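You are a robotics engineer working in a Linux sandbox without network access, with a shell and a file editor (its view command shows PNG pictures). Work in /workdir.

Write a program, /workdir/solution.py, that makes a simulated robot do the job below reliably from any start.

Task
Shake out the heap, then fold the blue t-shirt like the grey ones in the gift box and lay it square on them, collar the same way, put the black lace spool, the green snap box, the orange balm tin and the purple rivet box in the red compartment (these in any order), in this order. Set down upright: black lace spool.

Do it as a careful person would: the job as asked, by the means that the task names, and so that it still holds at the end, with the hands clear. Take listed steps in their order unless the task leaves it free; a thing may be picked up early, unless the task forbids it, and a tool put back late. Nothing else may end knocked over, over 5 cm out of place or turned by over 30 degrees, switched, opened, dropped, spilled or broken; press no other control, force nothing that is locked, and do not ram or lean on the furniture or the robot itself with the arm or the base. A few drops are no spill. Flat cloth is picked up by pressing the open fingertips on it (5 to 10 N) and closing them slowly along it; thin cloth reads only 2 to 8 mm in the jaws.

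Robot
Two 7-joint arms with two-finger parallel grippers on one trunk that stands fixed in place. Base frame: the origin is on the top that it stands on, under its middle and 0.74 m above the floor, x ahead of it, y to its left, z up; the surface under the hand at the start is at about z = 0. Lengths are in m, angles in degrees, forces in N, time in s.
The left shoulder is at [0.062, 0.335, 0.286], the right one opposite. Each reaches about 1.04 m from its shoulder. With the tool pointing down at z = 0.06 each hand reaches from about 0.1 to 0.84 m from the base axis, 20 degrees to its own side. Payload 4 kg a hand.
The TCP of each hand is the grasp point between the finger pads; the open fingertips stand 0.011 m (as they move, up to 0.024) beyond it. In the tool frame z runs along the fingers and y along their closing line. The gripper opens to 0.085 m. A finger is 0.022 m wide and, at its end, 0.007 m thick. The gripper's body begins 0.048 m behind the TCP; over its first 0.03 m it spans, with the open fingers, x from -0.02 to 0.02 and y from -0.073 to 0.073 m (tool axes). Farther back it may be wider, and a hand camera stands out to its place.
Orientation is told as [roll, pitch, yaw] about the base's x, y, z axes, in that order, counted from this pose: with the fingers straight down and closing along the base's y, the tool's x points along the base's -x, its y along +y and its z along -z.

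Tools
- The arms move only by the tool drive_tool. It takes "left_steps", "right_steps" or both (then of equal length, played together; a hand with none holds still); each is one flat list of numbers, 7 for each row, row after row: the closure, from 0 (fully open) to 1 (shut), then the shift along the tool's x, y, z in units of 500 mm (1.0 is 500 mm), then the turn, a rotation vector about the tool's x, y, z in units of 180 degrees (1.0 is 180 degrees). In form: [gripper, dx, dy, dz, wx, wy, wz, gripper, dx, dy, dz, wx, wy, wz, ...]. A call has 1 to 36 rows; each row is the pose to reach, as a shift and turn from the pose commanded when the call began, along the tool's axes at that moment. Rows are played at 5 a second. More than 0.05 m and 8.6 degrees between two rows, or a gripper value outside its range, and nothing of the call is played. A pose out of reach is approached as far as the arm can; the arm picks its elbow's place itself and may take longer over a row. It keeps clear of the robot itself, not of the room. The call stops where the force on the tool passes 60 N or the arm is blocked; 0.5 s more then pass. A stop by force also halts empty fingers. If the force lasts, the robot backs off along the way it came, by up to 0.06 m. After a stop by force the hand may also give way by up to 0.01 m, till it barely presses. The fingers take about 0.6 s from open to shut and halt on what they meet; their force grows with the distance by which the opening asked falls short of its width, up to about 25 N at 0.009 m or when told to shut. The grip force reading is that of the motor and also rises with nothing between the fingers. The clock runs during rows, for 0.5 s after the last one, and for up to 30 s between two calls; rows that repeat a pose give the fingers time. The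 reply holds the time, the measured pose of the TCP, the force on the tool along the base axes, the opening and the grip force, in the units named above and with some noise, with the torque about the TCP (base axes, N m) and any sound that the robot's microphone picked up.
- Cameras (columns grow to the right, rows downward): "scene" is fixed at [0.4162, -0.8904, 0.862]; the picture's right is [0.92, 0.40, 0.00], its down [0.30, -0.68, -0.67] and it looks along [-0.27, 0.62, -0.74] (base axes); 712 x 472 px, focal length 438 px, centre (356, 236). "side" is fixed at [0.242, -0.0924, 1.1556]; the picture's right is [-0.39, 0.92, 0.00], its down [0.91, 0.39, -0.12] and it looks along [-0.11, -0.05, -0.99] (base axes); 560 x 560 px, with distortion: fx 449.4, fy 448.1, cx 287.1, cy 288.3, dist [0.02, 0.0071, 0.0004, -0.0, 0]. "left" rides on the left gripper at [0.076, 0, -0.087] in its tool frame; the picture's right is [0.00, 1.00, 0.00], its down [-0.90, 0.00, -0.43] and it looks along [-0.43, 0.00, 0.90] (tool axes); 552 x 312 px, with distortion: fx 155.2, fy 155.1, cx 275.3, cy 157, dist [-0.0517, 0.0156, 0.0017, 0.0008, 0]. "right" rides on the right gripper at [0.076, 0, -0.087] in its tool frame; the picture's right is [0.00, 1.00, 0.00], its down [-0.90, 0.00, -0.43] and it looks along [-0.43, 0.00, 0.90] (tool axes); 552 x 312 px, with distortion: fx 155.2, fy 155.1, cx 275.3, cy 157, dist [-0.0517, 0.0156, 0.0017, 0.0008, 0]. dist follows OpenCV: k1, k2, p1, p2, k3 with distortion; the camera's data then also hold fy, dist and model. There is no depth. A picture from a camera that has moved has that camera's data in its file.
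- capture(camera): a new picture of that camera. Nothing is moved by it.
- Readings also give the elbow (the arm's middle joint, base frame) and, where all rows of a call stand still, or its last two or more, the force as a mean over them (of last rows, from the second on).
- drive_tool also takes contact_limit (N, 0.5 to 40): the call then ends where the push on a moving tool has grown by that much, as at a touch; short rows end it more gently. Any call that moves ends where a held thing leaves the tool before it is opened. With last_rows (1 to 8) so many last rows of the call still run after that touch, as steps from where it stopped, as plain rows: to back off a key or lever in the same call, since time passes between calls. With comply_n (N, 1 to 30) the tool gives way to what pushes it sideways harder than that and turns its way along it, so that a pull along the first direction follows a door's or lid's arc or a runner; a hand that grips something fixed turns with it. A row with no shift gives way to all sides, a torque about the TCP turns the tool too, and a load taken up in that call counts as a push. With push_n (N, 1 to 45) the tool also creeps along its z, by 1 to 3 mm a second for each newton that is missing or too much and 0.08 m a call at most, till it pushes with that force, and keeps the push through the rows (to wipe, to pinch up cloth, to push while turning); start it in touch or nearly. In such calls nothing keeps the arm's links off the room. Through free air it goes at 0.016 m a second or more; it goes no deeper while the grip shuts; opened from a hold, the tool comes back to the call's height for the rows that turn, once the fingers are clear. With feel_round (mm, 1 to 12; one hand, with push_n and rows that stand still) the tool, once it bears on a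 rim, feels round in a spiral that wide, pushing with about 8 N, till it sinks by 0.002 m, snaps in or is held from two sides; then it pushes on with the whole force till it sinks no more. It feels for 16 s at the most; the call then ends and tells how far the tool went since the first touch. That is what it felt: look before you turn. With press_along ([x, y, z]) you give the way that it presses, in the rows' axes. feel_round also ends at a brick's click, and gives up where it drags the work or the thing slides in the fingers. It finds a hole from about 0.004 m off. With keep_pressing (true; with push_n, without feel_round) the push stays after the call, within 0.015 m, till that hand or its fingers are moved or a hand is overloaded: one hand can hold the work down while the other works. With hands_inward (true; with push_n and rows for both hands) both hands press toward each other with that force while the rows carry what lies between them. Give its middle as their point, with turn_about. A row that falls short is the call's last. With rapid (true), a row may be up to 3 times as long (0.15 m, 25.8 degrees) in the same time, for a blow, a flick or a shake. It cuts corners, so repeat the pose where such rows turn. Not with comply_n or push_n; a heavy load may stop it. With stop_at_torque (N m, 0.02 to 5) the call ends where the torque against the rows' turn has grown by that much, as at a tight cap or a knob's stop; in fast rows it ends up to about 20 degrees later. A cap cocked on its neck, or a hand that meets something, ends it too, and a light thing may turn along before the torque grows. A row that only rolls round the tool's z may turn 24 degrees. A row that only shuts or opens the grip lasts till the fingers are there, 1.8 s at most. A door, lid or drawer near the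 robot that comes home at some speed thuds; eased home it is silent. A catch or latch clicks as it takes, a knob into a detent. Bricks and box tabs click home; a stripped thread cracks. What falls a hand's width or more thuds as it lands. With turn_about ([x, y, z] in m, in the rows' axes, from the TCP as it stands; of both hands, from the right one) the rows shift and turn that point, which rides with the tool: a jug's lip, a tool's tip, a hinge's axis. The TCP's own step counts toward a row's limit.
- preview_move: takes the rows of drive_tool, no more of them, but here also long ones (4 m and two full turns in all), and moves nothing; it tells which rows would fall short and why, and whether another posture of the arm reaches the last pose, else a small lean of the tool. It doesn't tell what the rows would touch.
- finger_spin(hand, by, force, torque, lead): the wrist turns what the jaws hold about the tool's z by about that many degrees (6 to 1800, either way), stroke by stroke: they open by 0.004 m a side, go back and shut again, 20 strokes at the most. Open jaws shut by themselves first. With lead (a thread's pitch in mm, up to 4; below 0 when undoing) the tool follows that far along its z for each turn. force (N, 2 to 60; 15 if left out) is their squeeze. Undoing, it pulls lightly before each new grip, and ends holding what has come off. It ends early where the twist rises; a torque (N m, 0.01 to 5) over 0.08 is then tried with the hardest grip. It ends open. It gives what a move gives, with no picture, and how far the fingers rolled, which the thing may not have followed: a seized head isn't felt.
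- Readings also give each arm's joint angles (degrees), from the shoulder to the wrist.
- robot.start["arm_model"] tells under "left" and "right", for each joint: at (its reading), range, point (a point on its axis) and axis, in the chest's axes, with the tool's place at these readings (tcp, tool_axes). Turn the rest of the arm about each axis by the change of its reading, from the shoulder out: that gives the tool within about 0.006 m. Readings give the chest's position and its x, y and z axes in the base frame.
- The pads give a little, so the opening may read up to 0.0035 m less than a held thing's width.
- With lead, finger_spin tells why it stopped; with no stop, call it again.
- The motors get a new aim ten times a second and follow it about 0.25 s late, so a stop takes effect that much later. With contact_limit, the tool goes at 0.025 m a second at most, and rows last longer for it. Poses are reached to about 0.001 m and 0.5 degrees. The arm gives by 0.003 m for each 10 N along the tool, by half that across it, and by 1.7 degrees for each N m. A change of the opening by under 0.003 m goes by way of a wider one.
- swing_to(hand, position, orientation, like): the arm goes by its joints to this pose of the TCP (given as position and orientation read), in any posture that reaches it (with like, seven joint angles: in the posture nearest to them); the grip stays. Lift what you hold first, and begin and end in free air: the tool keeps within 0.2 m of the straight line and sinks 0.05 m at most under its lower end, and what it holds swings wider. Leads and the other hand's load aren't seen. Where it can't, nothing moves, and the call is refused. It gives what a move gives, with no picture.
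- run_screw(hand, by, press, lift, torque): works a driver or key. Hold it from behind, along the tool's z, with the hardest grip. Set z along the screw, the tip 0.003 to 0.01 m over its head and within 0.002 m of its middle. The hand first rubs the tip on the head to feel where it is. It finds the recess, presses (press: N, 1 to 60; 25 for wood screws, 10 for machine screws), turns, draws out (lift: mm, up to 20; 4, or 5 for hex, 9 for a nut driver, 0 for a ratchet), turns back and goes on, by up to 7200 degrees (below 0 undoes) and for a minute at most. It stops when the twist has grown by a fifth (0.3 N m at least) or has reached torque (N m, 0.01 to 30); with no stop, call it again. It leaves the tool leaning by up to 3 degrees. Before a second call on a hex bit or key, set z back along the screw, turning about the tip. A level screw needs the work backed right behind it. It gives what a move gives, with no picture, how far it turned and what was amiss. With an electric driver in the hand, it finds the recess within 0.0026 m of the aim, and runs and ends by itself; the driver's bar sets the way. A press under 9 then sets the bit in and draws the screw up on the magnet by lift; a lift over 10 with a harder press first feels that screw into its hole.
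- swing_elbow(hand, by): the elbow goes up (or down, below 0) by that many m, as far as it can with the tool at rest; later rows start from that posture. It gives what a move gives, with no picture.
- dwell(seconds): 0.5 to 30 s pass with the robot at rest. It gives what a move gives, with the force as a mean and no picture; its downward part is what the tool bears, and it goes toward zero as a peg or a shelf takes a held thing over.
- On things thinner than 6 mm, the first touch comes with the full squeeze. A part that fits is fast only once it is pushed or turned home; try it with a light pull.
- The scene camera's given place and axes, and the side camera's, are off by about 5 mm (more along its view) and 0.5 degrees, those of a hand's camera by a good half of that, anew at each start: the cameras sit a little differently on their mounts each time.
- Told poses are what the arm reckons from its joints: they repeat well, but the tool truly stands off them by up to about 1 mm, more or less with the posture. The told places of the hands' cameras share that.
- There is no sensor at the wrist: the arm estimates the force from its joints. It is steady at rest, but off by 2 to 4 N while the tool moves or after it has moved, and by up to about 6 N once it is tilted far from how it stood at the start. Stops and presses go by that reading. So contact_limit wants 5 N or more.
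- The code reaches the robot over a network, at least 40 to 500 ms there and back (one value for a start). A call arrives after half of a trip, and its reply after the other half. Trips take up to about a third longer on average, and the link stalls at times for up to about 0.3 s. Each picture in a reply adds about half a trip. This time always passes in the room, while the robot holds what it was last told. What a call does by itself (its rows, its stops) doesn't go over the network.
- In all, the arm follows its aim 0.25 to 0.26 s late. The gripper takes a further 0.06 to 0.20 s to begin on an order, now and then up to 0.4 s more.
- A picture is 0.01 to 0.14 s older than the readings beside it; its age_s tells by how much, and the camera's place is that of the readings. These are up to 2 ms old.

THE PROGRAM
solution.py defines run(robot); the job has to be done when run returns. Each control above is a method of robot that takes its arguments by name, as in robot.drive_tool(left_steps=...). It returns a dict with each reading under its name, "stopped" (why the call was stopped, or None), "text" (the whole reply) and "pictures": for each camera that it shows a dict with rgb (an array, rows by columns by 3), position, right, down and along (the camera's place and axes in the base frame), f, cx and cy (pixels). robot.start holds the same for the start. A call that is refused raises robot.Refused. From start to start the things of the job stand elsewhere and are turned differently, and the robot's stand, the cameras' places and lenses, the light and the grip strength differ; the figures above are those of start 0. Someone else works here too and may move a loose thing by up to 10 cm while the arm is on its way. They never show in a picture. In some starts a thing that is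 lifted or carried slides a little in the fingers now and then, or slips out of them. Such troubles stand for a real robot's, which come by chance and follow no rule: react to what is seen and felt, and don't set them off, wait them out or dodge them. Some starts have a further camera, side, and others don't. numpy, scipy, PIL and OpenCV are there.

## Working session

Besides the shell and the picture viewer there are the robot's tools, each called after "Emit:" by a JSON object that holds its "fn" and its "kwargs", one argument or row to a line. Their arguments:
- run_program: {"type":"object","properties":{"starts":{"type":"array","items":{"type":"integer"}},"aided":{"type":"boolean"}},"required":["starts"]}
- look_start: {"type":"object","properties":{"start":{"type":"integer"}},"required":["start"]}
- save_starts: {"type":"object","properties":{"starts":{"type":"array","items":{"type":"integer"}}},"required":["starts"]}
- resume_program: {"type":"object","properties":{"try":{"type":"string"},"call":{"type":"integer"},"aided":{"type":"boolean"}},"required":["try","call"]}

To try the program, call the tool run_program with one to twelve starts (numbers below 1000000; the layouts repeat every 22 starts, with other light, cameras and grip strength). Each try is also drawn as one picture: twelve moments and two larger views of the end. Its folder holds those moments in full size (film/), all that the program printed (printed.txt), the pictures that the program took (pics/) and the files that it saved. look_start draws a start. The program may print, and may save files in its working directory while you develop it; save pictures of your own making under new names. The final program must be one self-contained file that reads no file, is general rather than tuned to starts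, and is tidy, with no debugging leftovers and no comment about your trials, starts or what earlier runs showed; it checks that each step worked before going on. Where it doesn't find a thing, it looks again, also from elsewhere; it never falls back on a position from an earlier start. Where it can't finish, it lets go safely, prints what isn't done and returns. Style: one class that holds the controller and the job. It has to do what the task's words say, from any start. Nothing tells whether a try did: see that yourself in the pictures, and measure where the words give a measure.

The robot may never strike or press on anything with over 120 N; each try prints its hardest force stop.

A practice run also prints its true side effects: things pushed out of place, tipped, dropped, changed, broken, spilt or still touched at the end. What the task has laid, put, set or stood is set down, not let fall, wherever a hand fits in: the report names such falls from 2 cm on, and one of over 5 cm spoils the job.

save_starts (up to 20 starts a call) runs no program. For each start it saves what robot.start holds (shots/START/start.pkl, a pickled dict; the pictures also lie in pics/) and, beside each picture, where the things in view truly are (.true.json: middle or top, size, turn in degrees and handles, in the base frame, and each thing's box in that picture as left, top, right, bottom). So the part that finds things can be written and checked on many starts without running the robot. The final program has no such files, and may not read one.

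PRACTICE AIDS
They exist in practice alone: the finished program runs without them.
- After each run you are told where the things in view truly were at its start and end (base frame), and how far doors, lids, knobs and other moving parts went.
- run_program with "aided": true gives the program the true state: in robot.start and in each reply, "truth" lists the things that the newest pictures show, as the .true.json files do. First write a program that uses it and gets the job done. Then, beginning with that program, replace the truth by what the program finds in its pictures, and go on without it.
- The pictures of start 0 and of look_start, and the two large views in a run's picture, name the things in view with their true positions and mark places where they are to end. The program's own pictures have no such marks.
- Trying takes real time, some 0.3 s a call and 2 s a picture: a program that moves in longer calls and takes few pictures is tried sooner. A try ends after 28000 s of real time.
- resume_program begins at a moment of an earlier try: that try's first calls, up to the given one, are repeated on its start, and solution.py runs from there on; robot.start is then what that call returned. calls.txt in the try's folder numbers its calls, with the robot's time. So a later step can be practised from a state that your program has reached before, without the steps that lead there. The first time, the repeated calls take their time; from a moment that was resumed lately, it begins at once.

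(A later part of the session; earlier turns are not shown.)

```bash
cd /workdir/dev; cat core.py | head -620
```

```text
import contextlib
import itertools
import math

import cv2
import numpy as np
from scipy import ndimage, optimize
from scipy.spatial import cKDTree
from scipy.spatial.transform import Rotation

HANDS = ("left", "right")
SIDE = {"left": 1, "right": -1}
UPPER_ARM, FOREARM, HAND_LENGTH = 0.421, 0.314, 0.31
HAND_CORNERS = np.array([(x, side * y, z) for side in (1, -1) for x, y, z in (
    (0.105, 0.03, -0.09), (0.025, 0.066, -0.06), (-0.025, 0.066, -0.06), (0.085, 0.05, -0.2), (-0.07, 0.03, -0.12))])
WALL, SHELF_EDGE, SHELF_HEIGHT = 0.69, 0.34, 0.875
CELL = 0.002
MAP_ORIGIN = np.array([-0.12, -0.86])
MAP_SHAPE = (420, 640)
TABLE = (-0.09, 0.69, -0.83, 0.41)
MAST_FOOT = (-0.2, 0.075, -0.055, 0.055)
PILE_HEIGHT = 0.042
WOOD = np.array([198.0, 160.0, 112.0], np.float32)

# The flat shirt: first coordinate toward the collar, second across.
HALF_PATTERN = np.array([[0.22, 0.053], [0.171, 0.157], [0.097, 0.263], [0.01, 0.21], [0.03, 0.17], [-0.255, 0.17]])
PATTERN = np.vstack([[0.203, 0.0], HALF_PATTERN, HALF_PATTERN[::-1] * [1, -1]])
CLOTH = np.array([p for p in np.mgrid[-0.3:0.3:0.005, -0.3:0.3:0.005].reshape(2, -1).T
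                  if cv2.pointPolygonTest(PATTERN.astype(np.float32), p, False) > 0])
HEM_SPOT = HALF_PATTERN[-1] + [0.018, -0.018]
PRINT = np.mgrid[0.08:0.121:0.02, -0.05:0.051:0.02].reshape(2, -1).T
FLAT = np.array([0.43, -0.16, -90.0, 0.0, 1.0])
BITE = 0.024
FOLD_TILT = 45
NARROWER = 0.01
SHOULDER = np.array([0.14, 0.152])
SLEEVE_TIP = HALF_PATTERN[2]
BOX_AT_HAND = np.array([0.5, -0.56, 0.0])

# The small things as convex parts round their middles, each with its paint.
BARE, COLOURED, LABEL, NO_LABEL = range(1, 5)
RING = np.array([(math.cos(a), math.sin(a), z) for a in np.arange(16) * math.pi / 8 for z in (-1, 1)])
CUBE = np.array(list(itertools.product((-1, 1), repeat=3)))
SHIRT, SPOOL = "blue t-shirt", "black lace spool"
THINGS = {
    "purple rivet box": [(CUBE * [0.017, 0.02, 0.018], COLOURED)],
    "orange balm tin": [(RING * [0.0195, 0.0195, 0.017], COLOURED)],
    "green snap box": [(CUBE * [0.017, 0.02, 0.018], COLOURED)],
    SPOOL: [(RING * [0.017, 0.017, 0.021], COLOURED),
            (RING * [0.019, 0.019, 0.002] + [0, 0, 0.023], BARE), (RING * [0.012, 0.012, 0] + [0, 0, 0.025], LABEL),
            (RING * [0.019, 0.019, 0.002] - [0, 0, 0.023], BARE), (RING * [0.012, 0.012, 0] - [0, 0, 0.025], NO_LABEL)],
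}
SLOTS = dict(zip(THINGS, (-0.084, -0.028, 0.028, 0.084)))
LOOKOUTS = [(0.15, 0.15), (0.45, 0.05), (0.45, -0.3), (0.4, -0.6), (0.2, -0.12)]
FREE_PLACE = np.array([0.45, -0.2])
RECTANGLE = np.array([[1, 1], [-1, 1], [-1, -1], [1, -1]]) / 2


class Trouble(Exception):
    """A step could not be completed."""


def unit(v):
    v = np.asarray(v, float)
    return v / max(np.linalg.norm(v), 1e-9)


def direction(angle):
    return np.array([math.cos(math.radians(angle)), math.sin(math.radians(angle))])


def bearing(v):
    return math.degrees(math.atan2(v[1], v[0]))


def near(angle, reference, period=360.0):
    """The angle, shifted by whole periods to lie nearest to the reference."""
    return reference + (angle - reference + period / 2) % period - period / 2


def pose(xy, z, heading, lean=(0.0, 0.0)):
    """A tool pose: place, bearing of the camera's side, and lean of the fingers along x and y."""
    return np.array([xy[0], xy[1], z, heading, lean[0], lean[1]], float)


def raised(p, by):
    return p + [0, 0, by, 0, 0, 0]


def tool_axes(p):
    lean = Rotation.from_rotvec([p[5], -p[4], 0.0], degrees=True)
    return (lean * Rotation.from_euler("z", p[3], degrees=True)).as_matrix() @ np.diag([1.0, -1.0, -1.0])


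def pose_of(place, axes, heading):
    """The pose with these tool axes, its heading counted near the given one."""
    lean = unit(axes[:2, 2]) * math.degrees(math.acos(min(1.0, -axes[2, 2])))
    upright = Rotation.from_rotvec([-lean[1], lean[0], 0.0], degrees=True).apply(axes[:, 0])
    return pose(place, place[2], near(bearing(upright), heading), lean)


def tilted(p, lean):
    """The pose turned about a level axis, so that the fingers lean further along x and y."""
    turn = Rotation.from_rotvec([lean[1], -lean[0], 0.0], degrees=True)
    return pose_of(p[:3], turn.as_matrix() @ tool_axes(p), p[3])


def closure_for(opening):
    return float(np.clip(1 - opening / 0.085, 0, 1))


def tip_length(closure):
    """How far the fingertips stand beyond the TCP."""
    return 0.024 - 0.0572 + math.sqrt(0.0572 ** 2 - (0.0425 * (1 - closure) - 0.006) ** 2)


def by_tips(p, closure=1.0):
    """The pose that brings the lowest edge of the fingertips, rather than the TCP, to the place of p."""
    axes = tool_axes(p)
    tip = tip_length(closure) * axes[:, 2] - 0.011 * np.clip(5 * axes[2, 0], -1, 1) * axes[:, 0]
    return p - [*tip, 0, 0, 0]


def overstep(p):
    """How far the hand comes too near to the wall ahead and to the shelf above, as a change of pose."""
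    axes = tool_axes(p)
    wrist = p[:3] - HAND_LENGTH * axes[:, 2] + 0.05
    ahead = max(wrist[0], p[0] + (HAND_CORNERS @ axes[0]).max()) - WALL
    above = min(wrist[0] - SHELF_EDGE, wrist[2] - SHELF_HEIGHT)
    return np.maximum([ahead, 0, above, 0, 0, 0], 0)


def project(picture, points):
    """Pixels of points given in the base frame; far outside where the camera cannot see them."""
    rel = np.asarray(points, float) - picture["position"]
    depth = np.maximum(rel @ picture["along"], 1e-6)
    x, y = rel @ picture["right"] / depth, rel @ picture["down"] / depth
    r = x * x + y * y
    k1, k2, p1, p2, k3 = picture.get("dist", np.zeros(5))
    s = 1 + r * (k1 + r * (k2 + r * k3))
    u = picture["f"] * (x * s + 2 * p1 * x * y + p2 * (r + 2 * x * x)) + picture["cx"]
    v = picture.get("fy", picture["f"]) * (y * s + p1 * (r + 2 * y * y) + 2 * p2 * x * y) + picture["cy"]
    return np.where((r < 6)[..., None], np.stack([u, v], -1), -1e3)


def cell_places(cells):
    return MAP_ORIGIN + CELL * np.asarray(cells, float)


MAP_XY = cell_places(np.moveaxis(np.indices(MAP_SHAPE), 0, -1))


def at(grid, places):
    """The values of a map at places on the table."""
    cells = np.clip(np.round((np.asarray(places) - MAP_ORIGIN) / CELL).astype(int), 0, np.array(MAP_SHAPE) - 1)
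    return grid[cells[..., 0], cells[..., 1]]


def inside(xy, bounds):
    return (xy[..., 0] > bounds[0]) & (xy[..., 0] < bounds[1]) & (xy[..., 1] > bounds[2]) & (xy[..., 1] < bounds[3])


def tones(rgb):
    """Blueness, greenness and lightness as log ratios."""
    r, g, b = np.moveaxis(np.log(np.maximum(rgb, 0) + 4), -1, 0)
    return b - r, g - (r + b) / 2, (r + g + b) / 3 - math.log(150)


def sample(picture, points):
    """Colours at a grid of points in the base frame; black where the picture does not show them."""
    uv = project(picture, points).astype(np.float32)
    return cv2.remap(np.asarray(picture["rgb"], np.float32), uv[..., 0], uv[..., 1], cv2.INTER_LINEAR)


def plan_view(picture, z):
    """The picture drawn on the level plane at height z."""
    return sample(picture, np.dstack([MAP_XY, np.full(MAP_SHAPE, z)]))


def wood_colour(picture):
    """The colour that the table has in a picture."""
    view = plan_view(picture, 0.0)
    colours = view[inside(MAP_XY, TABLE) & (view.min(-1) > 25)]
    if len(colours) < 500:
        return WOOD
    blue, green, _ = tones(colours)
    return np.median(colours[(blue < np.percentile(blue, 25) + 0.3) & (np.abs(green - 0.07) < 0.15)], axis=0)


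def balanced(picture, usual=None):
    """The picture freed of colour cast and exposure by the table's colour; if that is washed out, by its usual one."""
    wood = wood_colour(picture)
    if usual is not None and wood[0] > 222:
        wood = usual * wood[2] / usual[2]
    rgb = np.array(picture["rgb"], np.float32)
    clipped_blue = (rgb[..., 2] > 248) & (rgb[..., 1] > 210) & (rgb[..., 0] < 240)
    rgb[clipped_blue, 2] = 1.2 * rgb[clipped_blue, 1]
    return {**picture, "rgb": rgb * (WOOD / wood)}


def clear_view(picture, u, v):
    """How many pixels a place in a hand camera's picture is from its border and from the fingers."""
    rows, columns = picture["rgb"].shape[:2]
    aside = np.abs(u - picture["cx"]) / picture["f"]
    between = 0.48 * (aside < 0.3) * (picture.get("opening", 0.0) > 0.07)
    fingers = picture["cy"] + picture["f"] * (0.07 + between + 0.7 * np.maximum(aside - 0.55, 0))
    return np.minimum.reduce([u, columns - 1 - u, v, rows - 1 - v, fingers - v])


def mosaic(pictures, z):
    """One plan view from pictures of the hand cameras, without the fingers; the nearest camera counts most."""
    points = np.dstack([MAP_XY, np.full(MAP_SHAPE, z)])
    total, weights = np.zeros((*MAP_SHAPE, 3)), np.full(MAP_SHAPE, 1e-12)
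    for picture in pictures:
        room = clear_view(picture, *np.moveaxis(project(picture, points), -1, 0))
        weight = np.clip(room - 1, 0, 10) / np.linalg.norm(points - picture["position"], axis=-1) ** 8
        total += weight[..., None] * sample(picture, points)
        weights += weight
    return (total / weights[..., None]).astype(np.float32)


def outline(mask):
    contours = cv2.findContours(mask.astype(np.uint8), cv2.RETR_EXTERNAL, cv2.CHAIN_APPROX_NONE)[0]
    return cell_places(max(contours, key=len)[:, 0, ::-1])


def along_edges(polygon, spacing):
    """Points round a polygon, its corners among them."""
    return np.vstack([np.linspace(a, b, max(1, round(np.linalg.norm(b - a) / spacing)), endpoint=False)
                      for a, b in zip(polygon, np.roll(polygon, -1, axis=0))])


def largest_part(mask):
    labels, count = ndimage.label(mask)
    return labels == 1 + np.argmax(np.bincount(labels.ravel())[1:]) if count else mask


def shirt_mask(view, tray):
    """Where the blue shirt, with its print, is in a plan view; the dark tray must not pass for cloth."""
    blue, green, light = tones(cv2.GaussianBlur(view, (0, 0), 0.7))
    free = inside(MAP_XY, (TABLE[0], 0.715, *TABLE[2:])) & ~inside(MAP_XY, MAST_FOOT)
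    cloth = ndimage.binary_opening(free & (green > -0.2) & np.where(tray, (blue > 0.28) & (green > -0.08) & (light > -0.6),
                                                                    (blue > 0.17) & (light > -1.3)))
    printed = ndimage.binary_opening(free & ~tray & (blue > -0.15) & (green > -0.01) & (view.min(-1) > 0))
    joined = ndimage.binary_closing(cloth | printed, iterations=2)
    mask = ndimage.binary_propagation(largest_part(cloth), mask=joined)
    return ndimage.binary_fill_holes(mask | ndimage.binary_dilation(mask, iterations=2) & (blue > -0.12) & (light > -1.3))


def tray_mask(view):
    """Where the tray is: the dark thing that the green and purple boxes stand on."""
    boxes = ndimage.binary_opening(coloured(view, "green") | coloured(view, "purple"), iterations=3)
    dark = ndimage.binary_closing(coloured(view, "slate") | coloured(view, "orange") | boxes, iterations=2)
    dark = ndimage.binary_opening(dark & inside(MAP_XY, TABLE) & ~inside(MAP_XY, MAST_FOOT), iterations=4)
    tray = largest_part(ndimage.binary_propagation(boxes & dark, mask=dark))
    return ndimage.binary_dilation(hull_mask(MAP_XY[tray]), iterations=2)


def cut(polygon, normal, offset):
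    """The part of a polygon that lies behind a line."""
    kept = []
    for a, b in zip(polygon, np.roll(polygon, -1, axis=0)):
        da, db = a @ normal - offset, b @ normal - offset
        if da <= 0:
            kept.append(a)
        if da * db < 0:
            kept.append(a + (b - a) * da / (da - db))
    return np.reshape(kept, (-1, 2))


def area(polygon):
    return cv2.contourArea(polygon.astype(np.float32)) if len(polygon) > 2 else 0.0


def turned(points, angle):
    c, s = direction(angle)
    return np.asarray(points, float) @ np.array([[c, s], [-s, c]])


def on_table(points, lie):
    """Where points of the pattern are when the shirt lies as (x, y, turn, crease's normal, crease's offset)."""
    normal = direction(lie[3])
    beyond = np.maximum(np.asarray(points) @ normal - lie[4], 0)
    return turned(points - 2 * beyond[..., None] * normal, lie[2]) + lie[:2]


def local(points, frame):
    """Points of the table in a frame given as (x, y, turn)."""
    return turned(np.asarray(points) - frame[:2], -frame[2])


def placed(points, frame):
    return turned(points, frame[2]) + frame[:2]


def layers(lie):
    normal = direction(lie[3])
    parts = cut(PATTERN, normal, lie[4]), cut(PATTERN, -normal, -lie[4])
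    return [on_table(part, lie) for part in parts if len(part) > 2]


def filled(polygons):
    mask = np.zeros(MAP_SHAPE, np.uint8)
    for polygon in polygons:
        cv2.fillPoly(mask, [np.round((polygon - MAP_ORIGIN)[:, ::-1] / CELL * 16).astype(np.int32)], 1, shift=4)
    return mask


def hull_mask(points):
    return filled([cv2.convexHull(points.astype(np.float32))[:, 0]] if len(points) else []) > 0


def rings(mask):
    """The middle of a shape, and the shape sampled on rings round that middle."""
    m = cv2.moments(mask, True)
    middle = (m["m10"] / m["m00"], m["m01"] / m["m00"])
    polar = cv2.warpPolar(mask, (40, 90), middle, 0.4 / CELL, cv2.WARP_FILL_OUTLIERS)
    return cell_places(middle[::-1]), polar * np.sqrt(np.arange(40) + 0.5)


def fit_lie(mask, expected=None):
    """How the pattern, with one crease at most, best explains the outline: (misfit, lie)."""
    mask = mask.astype(np.uint8)
    middle, seen = rings(mask)
    spectrum, guesses = np.fft.rfft(seen, axis=0), []
    origin = cell_places(np.array(MAP_SHAPE) / 2)
    for normal in np.arange(0, 360, 7.5):
        for offset in np.arange(0, (PATTERN @ direction(normal)).max(), 0.02):
            centre, shape = rings(filled(layers(np.array([*origin, 0, normal, offset]))))
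            shared = np.fft.irfft((spectrum * np.fft.rfft(shape, axis=0).conj()).sum(1))
            turn = -4.0 * np.argmax(shared)
            guesses.append(((shape ** 2).sum() - 2 * shared.max(),
                            [*(middle + turned(origin - centre, turn)), turn, normal, offset]))
    starts = []
    for _, lie in sorted(guesses):
        if all(max(abs(near(lie[k] - other[k], 0)) for k in (2, 3)) > 20 for other in starts):
            starts.append(lie)

    rim = np.round((outline(mask) - MAP_ORIGIN) / CELL).astype(int)[::3]
    rim_places = cell_places(rim)

    def misfit(lie):
        parts = layers(lie)
        model = filled(parts)
        extra, missing = cv2.countNonZero(mask & ~model), cv2.countNonZero(model & ~mask)
        a = np.vstack(parts)
        edge = np.vstack([np.roll(part, -1, axis=0) for part in parts]) - a
        rel = rim_places[:, None] - a
        foot = np.clip((rel * edge).sum(-1) / ((edge ** 2).sum(-1) + 1e-12), 0, 1)
        gap = np.linalg.norm(rel - foot[..., None] * edge, axis=-1).min(1)
        return (extra + 0.4 * missing) / cv2.countNonZero(mask) + 0.2 * np.mean(gap ** 2 / (gap ** 2 + 0.008 ** 2))

    def refined(lie):
        for size in (1.0, 0.5, 0.3):
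            simplex = lie + size * np.vstack([np.zeros(5), np.diag([0.015, 0.015, 5, 8, 0.02])])
            lie = optimize.minimize(misfit, lie, method="Nelder-Mead",
                                    options={"initial_simplex": simplex, "maxfev": 100}).x
        if area(cut(PATTERN, direction(lie[3]), lie[4])) < area(PATTERN) / 2:
            origin = lie[:2] + turned(2 * lie[4] * direction(lie[3]), lie[2])
            lie = np.array([*origin, lie[2] + 2 * lie[3] + 180, 180 - lie[3], -lie[4]])
        return misfit(lie), lie

    best = min(map(refined, starts[:8]), key=lambda fit: fit[0])
    if expected is not None:
        familiar = refined(expected)
        if familiar[0] < best[0] + 0.04:
            return familiar
    return best


def free_edges(mask, lie):
    """Spots just inside the shirt's edge where it lies in one layer: in the pattern, and on the table."""
    rim = outline(mask)
    edge = along_edges(PATTERN, 0.01)
    gap, nearest = cKDTree(rim).query(on_table(edge, lie))
    shift = rim[nearest] - on_table(edge, lie)
    cloth_places = on_table(CLOTH, lie)
    spots = []
    for point in edge:
        around = np.linalg.norm(edge - point, axis=1) < 0.035
        distance = np.linalg.norm(CLOTH - point, axis=1)
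        spot = point + 0.018 * unit(CLOTH[distance < 0.03].mean(0) - point)
        covered = np.linalg.norm(cloth_places[distance > 0.055] - on_table(spot, lie), axis=1).min() < 0.022
        if gap[around].max() < 0.016 and not covered:
            spots.append((spot, on_table(spot, lie) + shift[around].mean(0)))
    return spots


def corner(mask, score):
    """A spot just inside the cloth at the place that scores highest."""
    places = MAP_XY[mask]
    tip = places[np.argmax(score(places))]
    return places[np.linalg.norm(places - tip, axis=1) < 0.033].mean(0)


def print_mask(view, mask, contrast):
    """Where the shirt is greener than its cloth."""
    green = tones(cv2.GaussianBlur(view, (0, 0), 1.5))[1]
    return ndimage.binary_erosion(mask, iterations=3) & (green > np.median(green[mask]) + contrast)


def collar_offset(view, mask, frame):
    """How far the collar of the folded shirt is from its middle line, judged by the print below it."""
    shown = MAP_XY[largest_part(ndimage.binary_closing(print_mask(view, mask, 0.04), iterations=4))]
    if len(shown) * CELL ** 2 < 0.003:
        return math.inf
    middle, _, turn = cv2.minAreaRect(shown.astype(np.float32))
    return abs(local(middle + 0.07 * direction(near(turn, frame[2], 90)), frame)[1])


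def face_up(view, mask, lie):
    """Whether the larger part of the shirt lies with its front up, judged by where the print shows."""
    shown = MAP_XY[ndimage.binary_opening(print_mask(view, mask, 0.06), iterations=2)]
    parts, vote = [part.astype(np.float32) for part in layers(lie)], 0.0
    for point, place in zip(PRINT, on_table(PRINT, lie)):
        seen = len(shown) and np.linalg.norm(shown - place, axis=1).min() < 0.035
        uncovered = sum(cv2.pointPolygonTest(part, place, False) > 0 for part in parts) < 2
        vote += np.sign(lie[4] - point @ direction(lie[3])) * (1.0 if seen else -0.5 * uncovered)
    return vote > 0


def hem_corners(mask, lie):
    """Spots inside both hem corners, in the pattern and on the table, and how much of a corner is missing."""
    spots, missing, rim = [], 0.0, outline(mask)
    for spot in (HEM_SPOT, HEM_SPOT * [1, -1]):
        tip = spot + 0.018 * np.sign(spot)
        place = on_table(tip, lie)
        outward = unit(place - on_table(tip - 0.05 * np.sign(spot), lie))
        around = rim[np.linalg.norm(rim - place, axis=1) < 0.1]
        others = on_table(CLOTH[np.linalg.norm(CLOTH - tip, axis=1) > 0.13], lie)
        if not len(around) or np.linalg.norm(others - on_table(spot, lie), axis=1).min() < 0.025:
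            return None, math.inf
        seen = around[np.argmax(around @ outward - 0.3 * np.linalg.norm(around - place, axis=1))]
        missing = max(missing, np.linalg.norm(seen - place))
        to_edge = on_table(spot - [0.006, 0], lie) - on_table(spot, lie)
        spots.append((spot, corner(mask, lambda p: -np.linalg.norm(p - seen, axis=1)) + to_edge))
    return spots, missing


def crease_between(a, b):
    """The crease, as (normal, offset), that forms when the shirt hangs from two points of the pattern."""
    normal = bearing(b - a) + 90
    if area(cut(PATTERN, direction(normal), a @ direction(normal))) < area(PATTERN) / 2:
        normal += 180
    return normal, a @ direction(normal)


def good_pairs(spots, lie):
    """Pairs of spots from which the shirt would hang well open, the best first."""
    pairs = []
    for (a, place_a), (b, place_b) in itertools.combinations(spots, 2):
        if np.linalg.norm(b - a) < 0.2 or np.linalg.norm(place_b - place_a) < 0.17:
            continue
        normal, offset = crease_between(a, b)
        along = unit(b - a)
        flap = area(cut(PATTERN, -direction(normal), -offset))
        wings = [area(cut(PATTERN, along, a @ along)), area(cut(PATTERN, -along, -b @ along))]
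        loss = (flap + 0.7 * max(wings) + 0.3 * min(wings)) / area(PATTERN)
        loss += sum(0.08 for p in (a, b) if abs(p @ direction(lie[3]) - lie[4]) < 0.025)
        if loss < 0.33:
            pairs.append((loss, ((a, place_a), (b, place_b))))
    return [pair for _, pair in sorted(pairs, key=lambda entry: entry[0])[:40:5]]


def extent(points, axis, at, band=0.004):
    """Where a shape begins and ends along one axis, at a value of the other coordinate."""
    line = points[np.abs(points[:, 1 - axis] - at) < band, axis]
    return (line.min(), line.max()) if len(line) else (0.0, 0.0)


def middle_line(mask, lie):
    """The frame of the flat shirt, through its neck and the middle of its hem, and how far its shoulders are off."""
    cloth = local(MAP_XY[mask], lie)
    across = np.arange(-0.12, 0.121, 0.004)
    seen = np.array([extent(cloth, 0, v, 0.002)[1] for v in across])
    gaps = {shift: seen - np.interp(np.abs(across - shift), PATTERN[:4, 1], PATTERN[:4, 0])
            for shift in np.arange(-0.03, 0.031, 0.002)}
    shift = min(gaps, key=lambda s: np.std(gaps[s] - np.polyval(np.polyfit(across, gaps[s], 1), across)))
    neck = placed([PATTERN[0, 0] + np.median(gaps[shift]), shift], lie)
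    turn = near(bearing(neck - placed([-0.18, np.mean(extent(cloth, 1, -0.18, 0.02))], lie)), FLAT[2])
    return np.array([*(neck - PATTERN[0, 0] * direction(turn)), turn, *FLAT[3:]]), np.std(gaps[shift])


def squared(mask, turn):
    """The rectangle that a shape fills, turned by about this much: its frame, its size and how far the shape juts out."""
    places = MAP_XY[mask]

    def bounds(angle):
        ranked, rim = np.sort(turned(places, -angle), axis=0), len(places) // 25 + 1
        return np.array([ranked[:rim].mean(0), ranked[-rim:].mean(0)])

    turn = min(turn + np.arange(-20, 20.1, 0.5), key=lambda angle: np.ptp(bounds(angle), axis=0) @ [1, 2])
    frame = np.array([*turned(bounds(turn).mean(0), turn), turn])
    size = np.ptp(bounds(turn), axis=0) / 0.96
    return frame, size, (np.abs(local(places, frame)) - size / 2).max()


def find_compartment(picture):
    """The middle of the red compartment, the bearing of its short side, and its size; None if it is not in view."""
    red = ndimage.binary_opening(coloured(mosaic([picture], 0.004), "red") & inside(MAP_XY, TABLE))
    red &= largest_part(ndimage.binary_dilation(red, iterations=14))
    if red.sum() * CELL ** 2 < 0.002:
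        return None
    middle, size, turn = cv2.minAreaRect(MAP_XY[red].astype(np.float32))
    return np.array([*middle, near(turn + 90 * (size[0] > size[1]), 0, 180)]), np.sort(size)


def find_pile(picture, box):
    """The frame and the size of the top grey shirt, whose collar is at the compartment; its rim lies in shadow."""
    view = mosaic([picture], PILE_HEIGHT)
    blue, _, light = tones(cv2.GaussianBlur(view, (0, 0), 1.0))
    in_box = local(MAP_XY, box)
    core = inside(in_box, (-0.26, -0.11, -0.07, 0.07))
    grey = (blue > np.median(blue[core]) - 0.1) & (light > np.median(light[core]) - 0.5)
    grey = ndimage.binary_fill_holes((grey | core) & inside(in_box, (-0.325, -0.045, -0.122, 0.122)))
    frame, size, _ = squared(largest_part(ndimage.binary_opening(grey, iterations=4)), box[2])
    return frame, 1.05 * size


def coloured(rgb, name):
    """Where a picture has the colour that a name begins with."""
    blue, green, light = tones(rgb)
    red = -blue / 2 - green
    black = (light < -1.55) & (blue < -0.05) & (green > -0.3) & (red > 0)
    return {"purple": (green < -0.15) & (blue > -0.25) & (light > -2.0),
            "orange": (blue < -0.38) & (green > 0.18 * blue) & (light > -1.6) & ((red > 0.48) | (green < 0) & (light > -0.5)),
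            "green": (green > 0.13) & (blue > -0.4) & (light > -2.0),
            "red": (blue < -0.6) & (green < -0.3),
            "slate": (np.abs(blue - 0.05) < 0.2) & (np.abs(light + 1.0) < 0.55) & (np.abs(green) < 0.1),
            "blue": (blue > 0.16) & (green > -0.15) & (green < 0.04) & (light > -1.3),
            "white": (blue > -0.25) & (light > -0.55) & (np.abs(green) < 0.08),
            "pale": (blue > -0.58) & (light > -0.8),
            "dark": black | (light < -0.85) & (blue < -0.07) & (green > -0.15) & (green < 0.02),
            "black": black}[name.split()[0]]


def solid(name, stand, floor):
    """The parts of a thing that stands as (x, y, turn, tip) on a floor; tipped, its top points along the turn."""
    turn = Rotation.from_euler("yz", [stand[3], stand[2]], degrees=True).as_matrix()
    parts = [(points @ turn.T, paint) for points, paint in THINGS[name]]
    lowest = min(points[:, 2].min() for points, _ in parts)
    return [(points + [*stand[:2], floor - lowest], paint) for points, paint in parts]


def fit_thing(picture, name, guess, floor):
    """How a thing stands near a guessed place, and the share of its picture that this explains."""
    zoom = 3
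    around = project(picture, [*guess, floor + 0.02] + CUBE * [0.04, 0.04, 0.03])
    first = around.min(0)
    u, v = np.meshgrid(*(np.arange(a, b, 1 / zoom, dtype=np.float32) for a, b in zip(first, around.max(0))))
    patch = cv2.remap(np.asarray(picture["rgb"], np.float32), u, v, cv2.INTER_LINEAR)
    clear = clear_view(picture, u, v) > 0

    def match(stand, colour, paper):
        drawn = np.zeros(u.shape, np.uint8)
        parts = sorted(solid(name, stand, floor), key=lambda part: -np.linalg.norm(part[0].mean(0) - picture["position"]))
        for points, paint in parts:
            hull = cv2.convexHull(np.round((project(picture, points) - first) * zoom * 16).astype(np.int32))
            cv2.fillConvexPoly(drawn, hull, paint, shift=4)
        hits = (drawn == COLOURED) & colour | (drawn == LABEL) & paper & (stand[3] == 0)
        misses = (drawn == COLOURED) ^ colour | (drawn == LABEL) & ~paper | (drawn == NO_LABEL) & paper
        return np.count_nonzero(hits & clear) / (np.count_nonzero((hits | misses) & clear) + 1)

    if "box" in name:
        starts = [(turn, 0) for turn in (0, 45, 90, 135)]
    else:
        starts = [(0, 0), (0, 180)][:1 + (name == SPOOL)] + [(turn, 90) for turn in range(0, 360, 45)]
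    fits = []
    for turn, tip in starts:
        body, label = ("dark", "pale") if name == SPOOL and tip == 90 else (name, "white")
        seen = ndimage.binary_fill_holes(ndimage.binary_closing(coloured(patch, body) & clear, iterations=zoom))
        masks = largest_part(seen), coloured(patch, label)
        simplex = [*guess, turn] + np.vstack([np.zeros(3), np.diag([0.008, 0.008, 20])])
        best = optimize.minimize(lambda s: -match([*s, tip], *masks), simplex[0], method="Nelder-Mead",
                                 options={"initial_simplex": simplex, "maxfev": 60})
        fits.append((-best.fun - {0: 0.0, 90: 0.04, 180: 0.1}[tip], np.array([*best.x, tip])))
    return max(fits, key=lambda fit: fit[0])


def find_thing(picture, name, floor_at):
    """How a thing stands, as (x, y, turn, tip); None if the picture does not show it."""
    view = mosaic([picture], 0.02)
    colour = ndimage.binary_opening(ndimage.binary_closing(coloured(view, name)), iterations=2)
    if name == SPOOL:
        colour |= ndimage.binary_opening(coloured(view, "dark"), iterations=6)
    nearby = np.linalg.norm(MAP_XY - picture["position"][:2], axis=-1) < 1.5 * picture["position"][2]
    labels, count = ndimage.label(colour & nearby & inside(MAP_XY, TABLE) & ~inside(MAP_XY, MAST_FOOT))
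    areas = np.bincount(labels.ravel()) * CELL ** 2
    fits = [(0.6, None)]
    for k in sorted(range(1, count + 1), key=lambda k: abs(math.log(areas[k] / 0.0015)))[:3]:
        if 0.0002 < areas[k] < 0.007:
            guess = MAP_XY[labels == k].mean(0)
            fits.append(fit_thing(picture, name, guess, floor_at(guess)))
    return max(fits, key=lambda fit: fit[0])[1]


class Job:
    def __init__(self, robot):
        self.robot = robot
        self.now = robot.start
        self.shoulder = {"left": np.array([0.06, 0.33, 0.286]), "right": np.array([0.06, -0.33, 0.286])}
        self.aim = {h: self.measured(h) for h in HANDS}
        self.grip = {h: 1.0 if self.now[h + "_grip_force"] > 5 else closure_for(self.width(h)) for h in HANDS}
        self.wood, self.stands = {}, {}
        self.done = dict.fromkeys([SHIRT, *THINGS], False)
        self.tray = self.room = self.home = self.box = self.box_size = self.pile = self.pile_size = None

    # ------------------------------------------------------------------ control

    def note(self, *a):
        pass

    def show(self, *a, **k):
        pass

    def snap(self, *a, **k):
        pass

    def call(self, name, **arguments):
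        reply = getattr(self.robot, name)(**arguments)
```

```bash
cd /workdir/dev; sed -n 620,800p core.py
```

```text
        reply = getattr(self.robot, name)(**arguments)
        self.now = {**self.now, **reply}
        return reply

    def picture(self, hand):
        picture = {**self.call("capture", camera=hand)["pictures"][hand], "opening": self.width(hand)}
        if hand not in self.wood:
            self.wood[hand] = wood_colour(picture)
        return balanced(picture, self.wood[hand])

    def width(self, hand):
        return self.now[hand + "_gripper_width"]

    def force(self, hand):
        return np.array(self.now[hand + "_wrist_force"], float)

    def azimuth(self, hand, xy):
        return bearing(np.asarray(xy[:2]) - self.shoulder[hand][:2])

    def measured(self, hand):
        place = self.now[hand + "_position"]
        axes = Rotation.from_euler("xyz", self.now[hand + "_orientation"], degrees=True).as_matrix() * [-1, 1, -1]
        return pose_of(place, axes, self.azimuth(hand, place))

    def skeleton(self, hand, p, swivel=0.0):
        """Shoulder, elbow and wrist for a pose, with the elbow swivelled from the top; None if out of reach."""
        shoulder, wrist = self.shoulder[hand], p[:3] - HAND_LENGTH * tool_axes(p)[:, 2]
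        reach, along = np.linalg.norm(wrist - shoulder), unit(wrist - shoulder)
        if not UPPER_ARM - FOREARM < reach < UPPER_ARM + FOREARM:
            return None
        out = Rotation.from_rotvec(along * swivel, degrees=True).apply(unit([0, 0, 1] - along[2] * along))
        foot = (UPPER_ARM ** 2 - FOREARM ** 2 + reach ** 2) / (2 * reach)
        return shoulder, shoulder + foot * along + math.sqrt(UPPER_ARM ** 2 - foot ** 2) * out, wrist

    def posture(self, hand, p, swivel=0.0):
        """Joint angles for a pose; None if out of reach."""
        joints = self.skeleton(hand, p, swivel)
        if joints is None:
            return None
        upper, fore = (unit(v) for v in np.diff(joints, axis=0))
        hinge = unit(np.cross(upper, fore))

        def ball_joint(matrix, small):
            a, c = bearing(matrix[:2, 2]), bearing([-matrix[2, 0], matrix[2, 1]])
            b = math.degrees(math.acos(np.clip(matrix[2, 2], -1, 1)))
            return min((a, b, c), (near(a + 180, 0), -b, near(c + 180, 0)), key=lambda q: abs(q[small]))

        q1, q2, q3 = ball_joint(np.column_stack([np.cross(hinge, upper), hinge, upper]), 2)
        q5, q6, q7 = ball_joint(np.vstack([np.cross(hinge, fore), hinge, fore]) @ (tool_axes(p) * [-1, -1, 1]), 0)
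        side = SIDE[hand]
        return np.array([-side * q1, q2, side * q3, math.degrees(math.acos(upper @ fore)), side * q5, q6, side * q7])

    def at_ease(self, hand, p, swivel=0.0):
        q = self.posture(hand, p, swivel)
        if q is None or not (30 < q[3] < 141 and abs(q[5]) < 108 and abs(q[6]) < 171):
            return False
        return not overstep(p).any() and np.linalg.norm(self.limbs(hand, p)[:, :2], axis=1).min() > 0.12

    def limbs(self, hand, p):
        """Middles of balls, 0.1 m across, that fill the arm and the hand."""
        joints = [self.shoulder[hand] * [1, 1, 0], *self.skeleton(hand, p), p[:3] - 0.08 * tool_axes(p)[:, 2]]
        bulges = np.array([[0.06, 0, -0.09], [0.04, 0, -0.2], [-0.02, 0, -0.12], [0, 0.02, -0.06], [0, -0.02, -0.06]])
        return np.vstack([np.linspace(a, b, 15) for a, b in zip(joints, joints[1:])] + [p[:3] + bulges @ tool_axes(p).T])

    def arm_gap(self, poses):
        """About how far the two arms stay from each other."""
        if any(self.skeleton(h, p) is None for h, p in poses.items()):
            return 0.0
        left, right = (self.limbs(h, poses[h]) for h in HANDS)
        return cKDTree(left).query(right)[0].min() - 0.1

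    def reach(self, hand, xy, z, heading, lean=(0.0, 0.0)):
        """The pose with the least further lean, outward or inward, that the arm takes with ease."""
        azimuth = self.azimuth(hand, xy)
        heading = np.clip(heading, azimuth - 160, azimuth + 160)
        for extra in sorted(range(-50, 80, 2), key=abs):
            p = pose(xy, z, heading, lean + extra * direction(azimuth))
            if self.at_ease(hand, p):
                return p
        raise Trouble(f"the {hand} hand cannot reach {np.round(xy, 2)}")

    def reach_both(self, goals):
        """Poses for both hands, given as the arguments of reach, leaning so that the arms stay apart."""
        best, widest = None, -1.0
        for extras in sorted(itertools.product(range(0, 50, 8), repeat=2), key=sum):
            poses = {}
            for (hand, goal), extra in zip(goals.items(), extras):
                poses[hand] = self.reach(hand, *goal)
                poses[hand][4:] += extra * direction(self.azimuth(hand, goal[0]))
            if all(self.at_ease(h, p) for h, p in poses.items()) and self.arm_gap(poses) > widest:
                best, widest = poses, self.arm_gap(poses)
                if widest > 0.05:
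                    break
        return best

    def easiest(self, options, gap=0.045):
        """Of each hand's poses, listed with their costs, the cheapest that keep the arms apart: (cost, poses)."""
        ranked = [sorted(choices, key=lambda choice: choice[0])[:40] for choices in options.values()]
        for option in sorted(itertools.product(*ranked), key=lambda o: sum(cost for cost, _ in o)):
            poses = {h: p for h, (_, p) in zip(options, option)}
            if len(poses) == 1 or self.arm_gap(poses) > gap:
                return sum(cost for cost, _ in option), poses
        return math.inf, None

    def heading_for(self, hand, xy, closing):
        """The camera's side for jaws that close along this bearing, well within the wrist's range."""
        return near(closing + 90, self.azimuth(hand, xy), 180)

    def play(self, tracks, **options):
        """Play lists of (pose, closure) for one or both hands; tell why they stopped, if they did."""
        for first in range(0, len(next(iter(tracks.values()))), 36):
            steps = {}
            for hand, track in tracks.items():
                origin, axes = self.aim[hand][:3], tool_axes(self.aim[hand])
                steps[hand + "_steps"] = [
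                    float(v) for p, closure in track[first:first + 36]
                    for v in (closure, *(axes.T @ (p[:3] - origin) / 0.5),
                              *(Rotation.from_matrix(axes.T @ tool_axes(p)).as_rotvec() / math.pi))]
            stopped = self.call("drive_tool", **steps, **options)["stopped"]
            for hand, track in tracks.items():
                wanted, self.grip[hand] = track[first:first + 36][-1]
                got = self.measured(hand)
                missed = np.linalg.norm(got[:3] - wanted[:3]) > 0.008 or np.abs(got[3:] - wanted[3:]).max() > 3
                self.aim[hand] = got if stopped or missed or "push_n" in options else wanted
            if stopped:
                return stopped
        return None

    def move(self, ways, step=0.045, grip=None, rest=0, **options):
        """Take one or both hands through their way points, in step with each other."""
        ways = {h: np.vstack([self.aim[h], way]) for h, way in ways.items()}
        tracks = {h: [] for h in ways}
        for k in range(1, len(next(iter(ways.values())))):
            changes = [way[k] - way[k - 1] for way in ways.values()]
            rows = max(1, *(math.ceil(max(np.linalg.norm(c[:3]) / step, np.linalg.norm(c[3:]) / 8.0)) for c in changes))
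            while True:
                legs = {h: np.array([p - overstep(p) for p in np.linspace(way[k - 1], way[k], rows + 1)])
                        for h, way in ways.items()}
                turns = [Rotation.from_matrix([tool_axes(p) for p in leg]) for leg in legs.values()]
                longest = max(np.linalg.norm(np.diff(leg[:, :3], axis=0), axis=1).max() for leg in legs.values())
                if longest < 0.046 and max((t[:-1].inv() * t[1:]).magnitude().max() for t in turns) < math.radians(8.4):
                    break
                rows += 1
            for h, leg in legs.items():
                tracks[h] += [(p, self.grip[h] if grip is None else grip) for p in leg[1:]]
        return self.play({h: track + track[-1:] * rest for h, track in tracks.items()}, **options)

    def travel(self, goals, **options):
        """Take empty hands to new poses, the left one round the right arm if need be."""
        if len(goals) == 1:
            return self.move(goals, **options)
        best, widest = None, -math.inf
        for aside, share in itertools.product((0.0, 0.1, 0.2), (0.5, 0.2, 0.8)):
            ways = {h: [self.aim[h], self.aim[h] + share * (p - self.aim[h]), p] for h, p in goals.items()}
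            ways["left"][1] += pose((0.0, aside), 0, 0)
            paths = [np.vstack([np.linspace(a, b, 6) for a, b in zip(ways[h], ways[h][1:])]) for h in HANDS]
            gap = min(self.arm_gap(dict(zip(HANDS, poses))) for poses in zip(*paths))
            if gap > widest + 0.005:
                best, widest = ways, gap
            if gap > 0.04:
                break
        return self.move({h: way[1:] for h, way in best.items()}, **options)

    def jaws(self, hands, *closures, **options):
        return self.play({h: [(self.aim[h], c) for c in closures] for h in hands}, **options)

    def swing(self, hand, p, swivel=0.0):
        """Go to a pose by the joints, into the posture with this swivel of the elbow."""
        turn = Rotation.from_matrix(tool_axes(p) * [-1, 1, -1]).as_euler("xyz", degrees=True)
        self.call("swing_to", hand=hand, position=p[:3].tolist(), orientation=turn.tolist(),
                  like=self.posture(hand, p, swivel).tolist())
        self.aim[hand] = self.measured(hand)

    def untwist(self, hand):
        """Bring an arm whose elbow has wandered aside back into its working posture."""
        if abs(self.now[hand + "_joint angles"][2]) > 70:
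            self.call("swing_elbow", hand=hand, by=0.3)
            with contextlib.suppress(self.robot.Refused):
                self.swing(hand, self.aim[hand])
```

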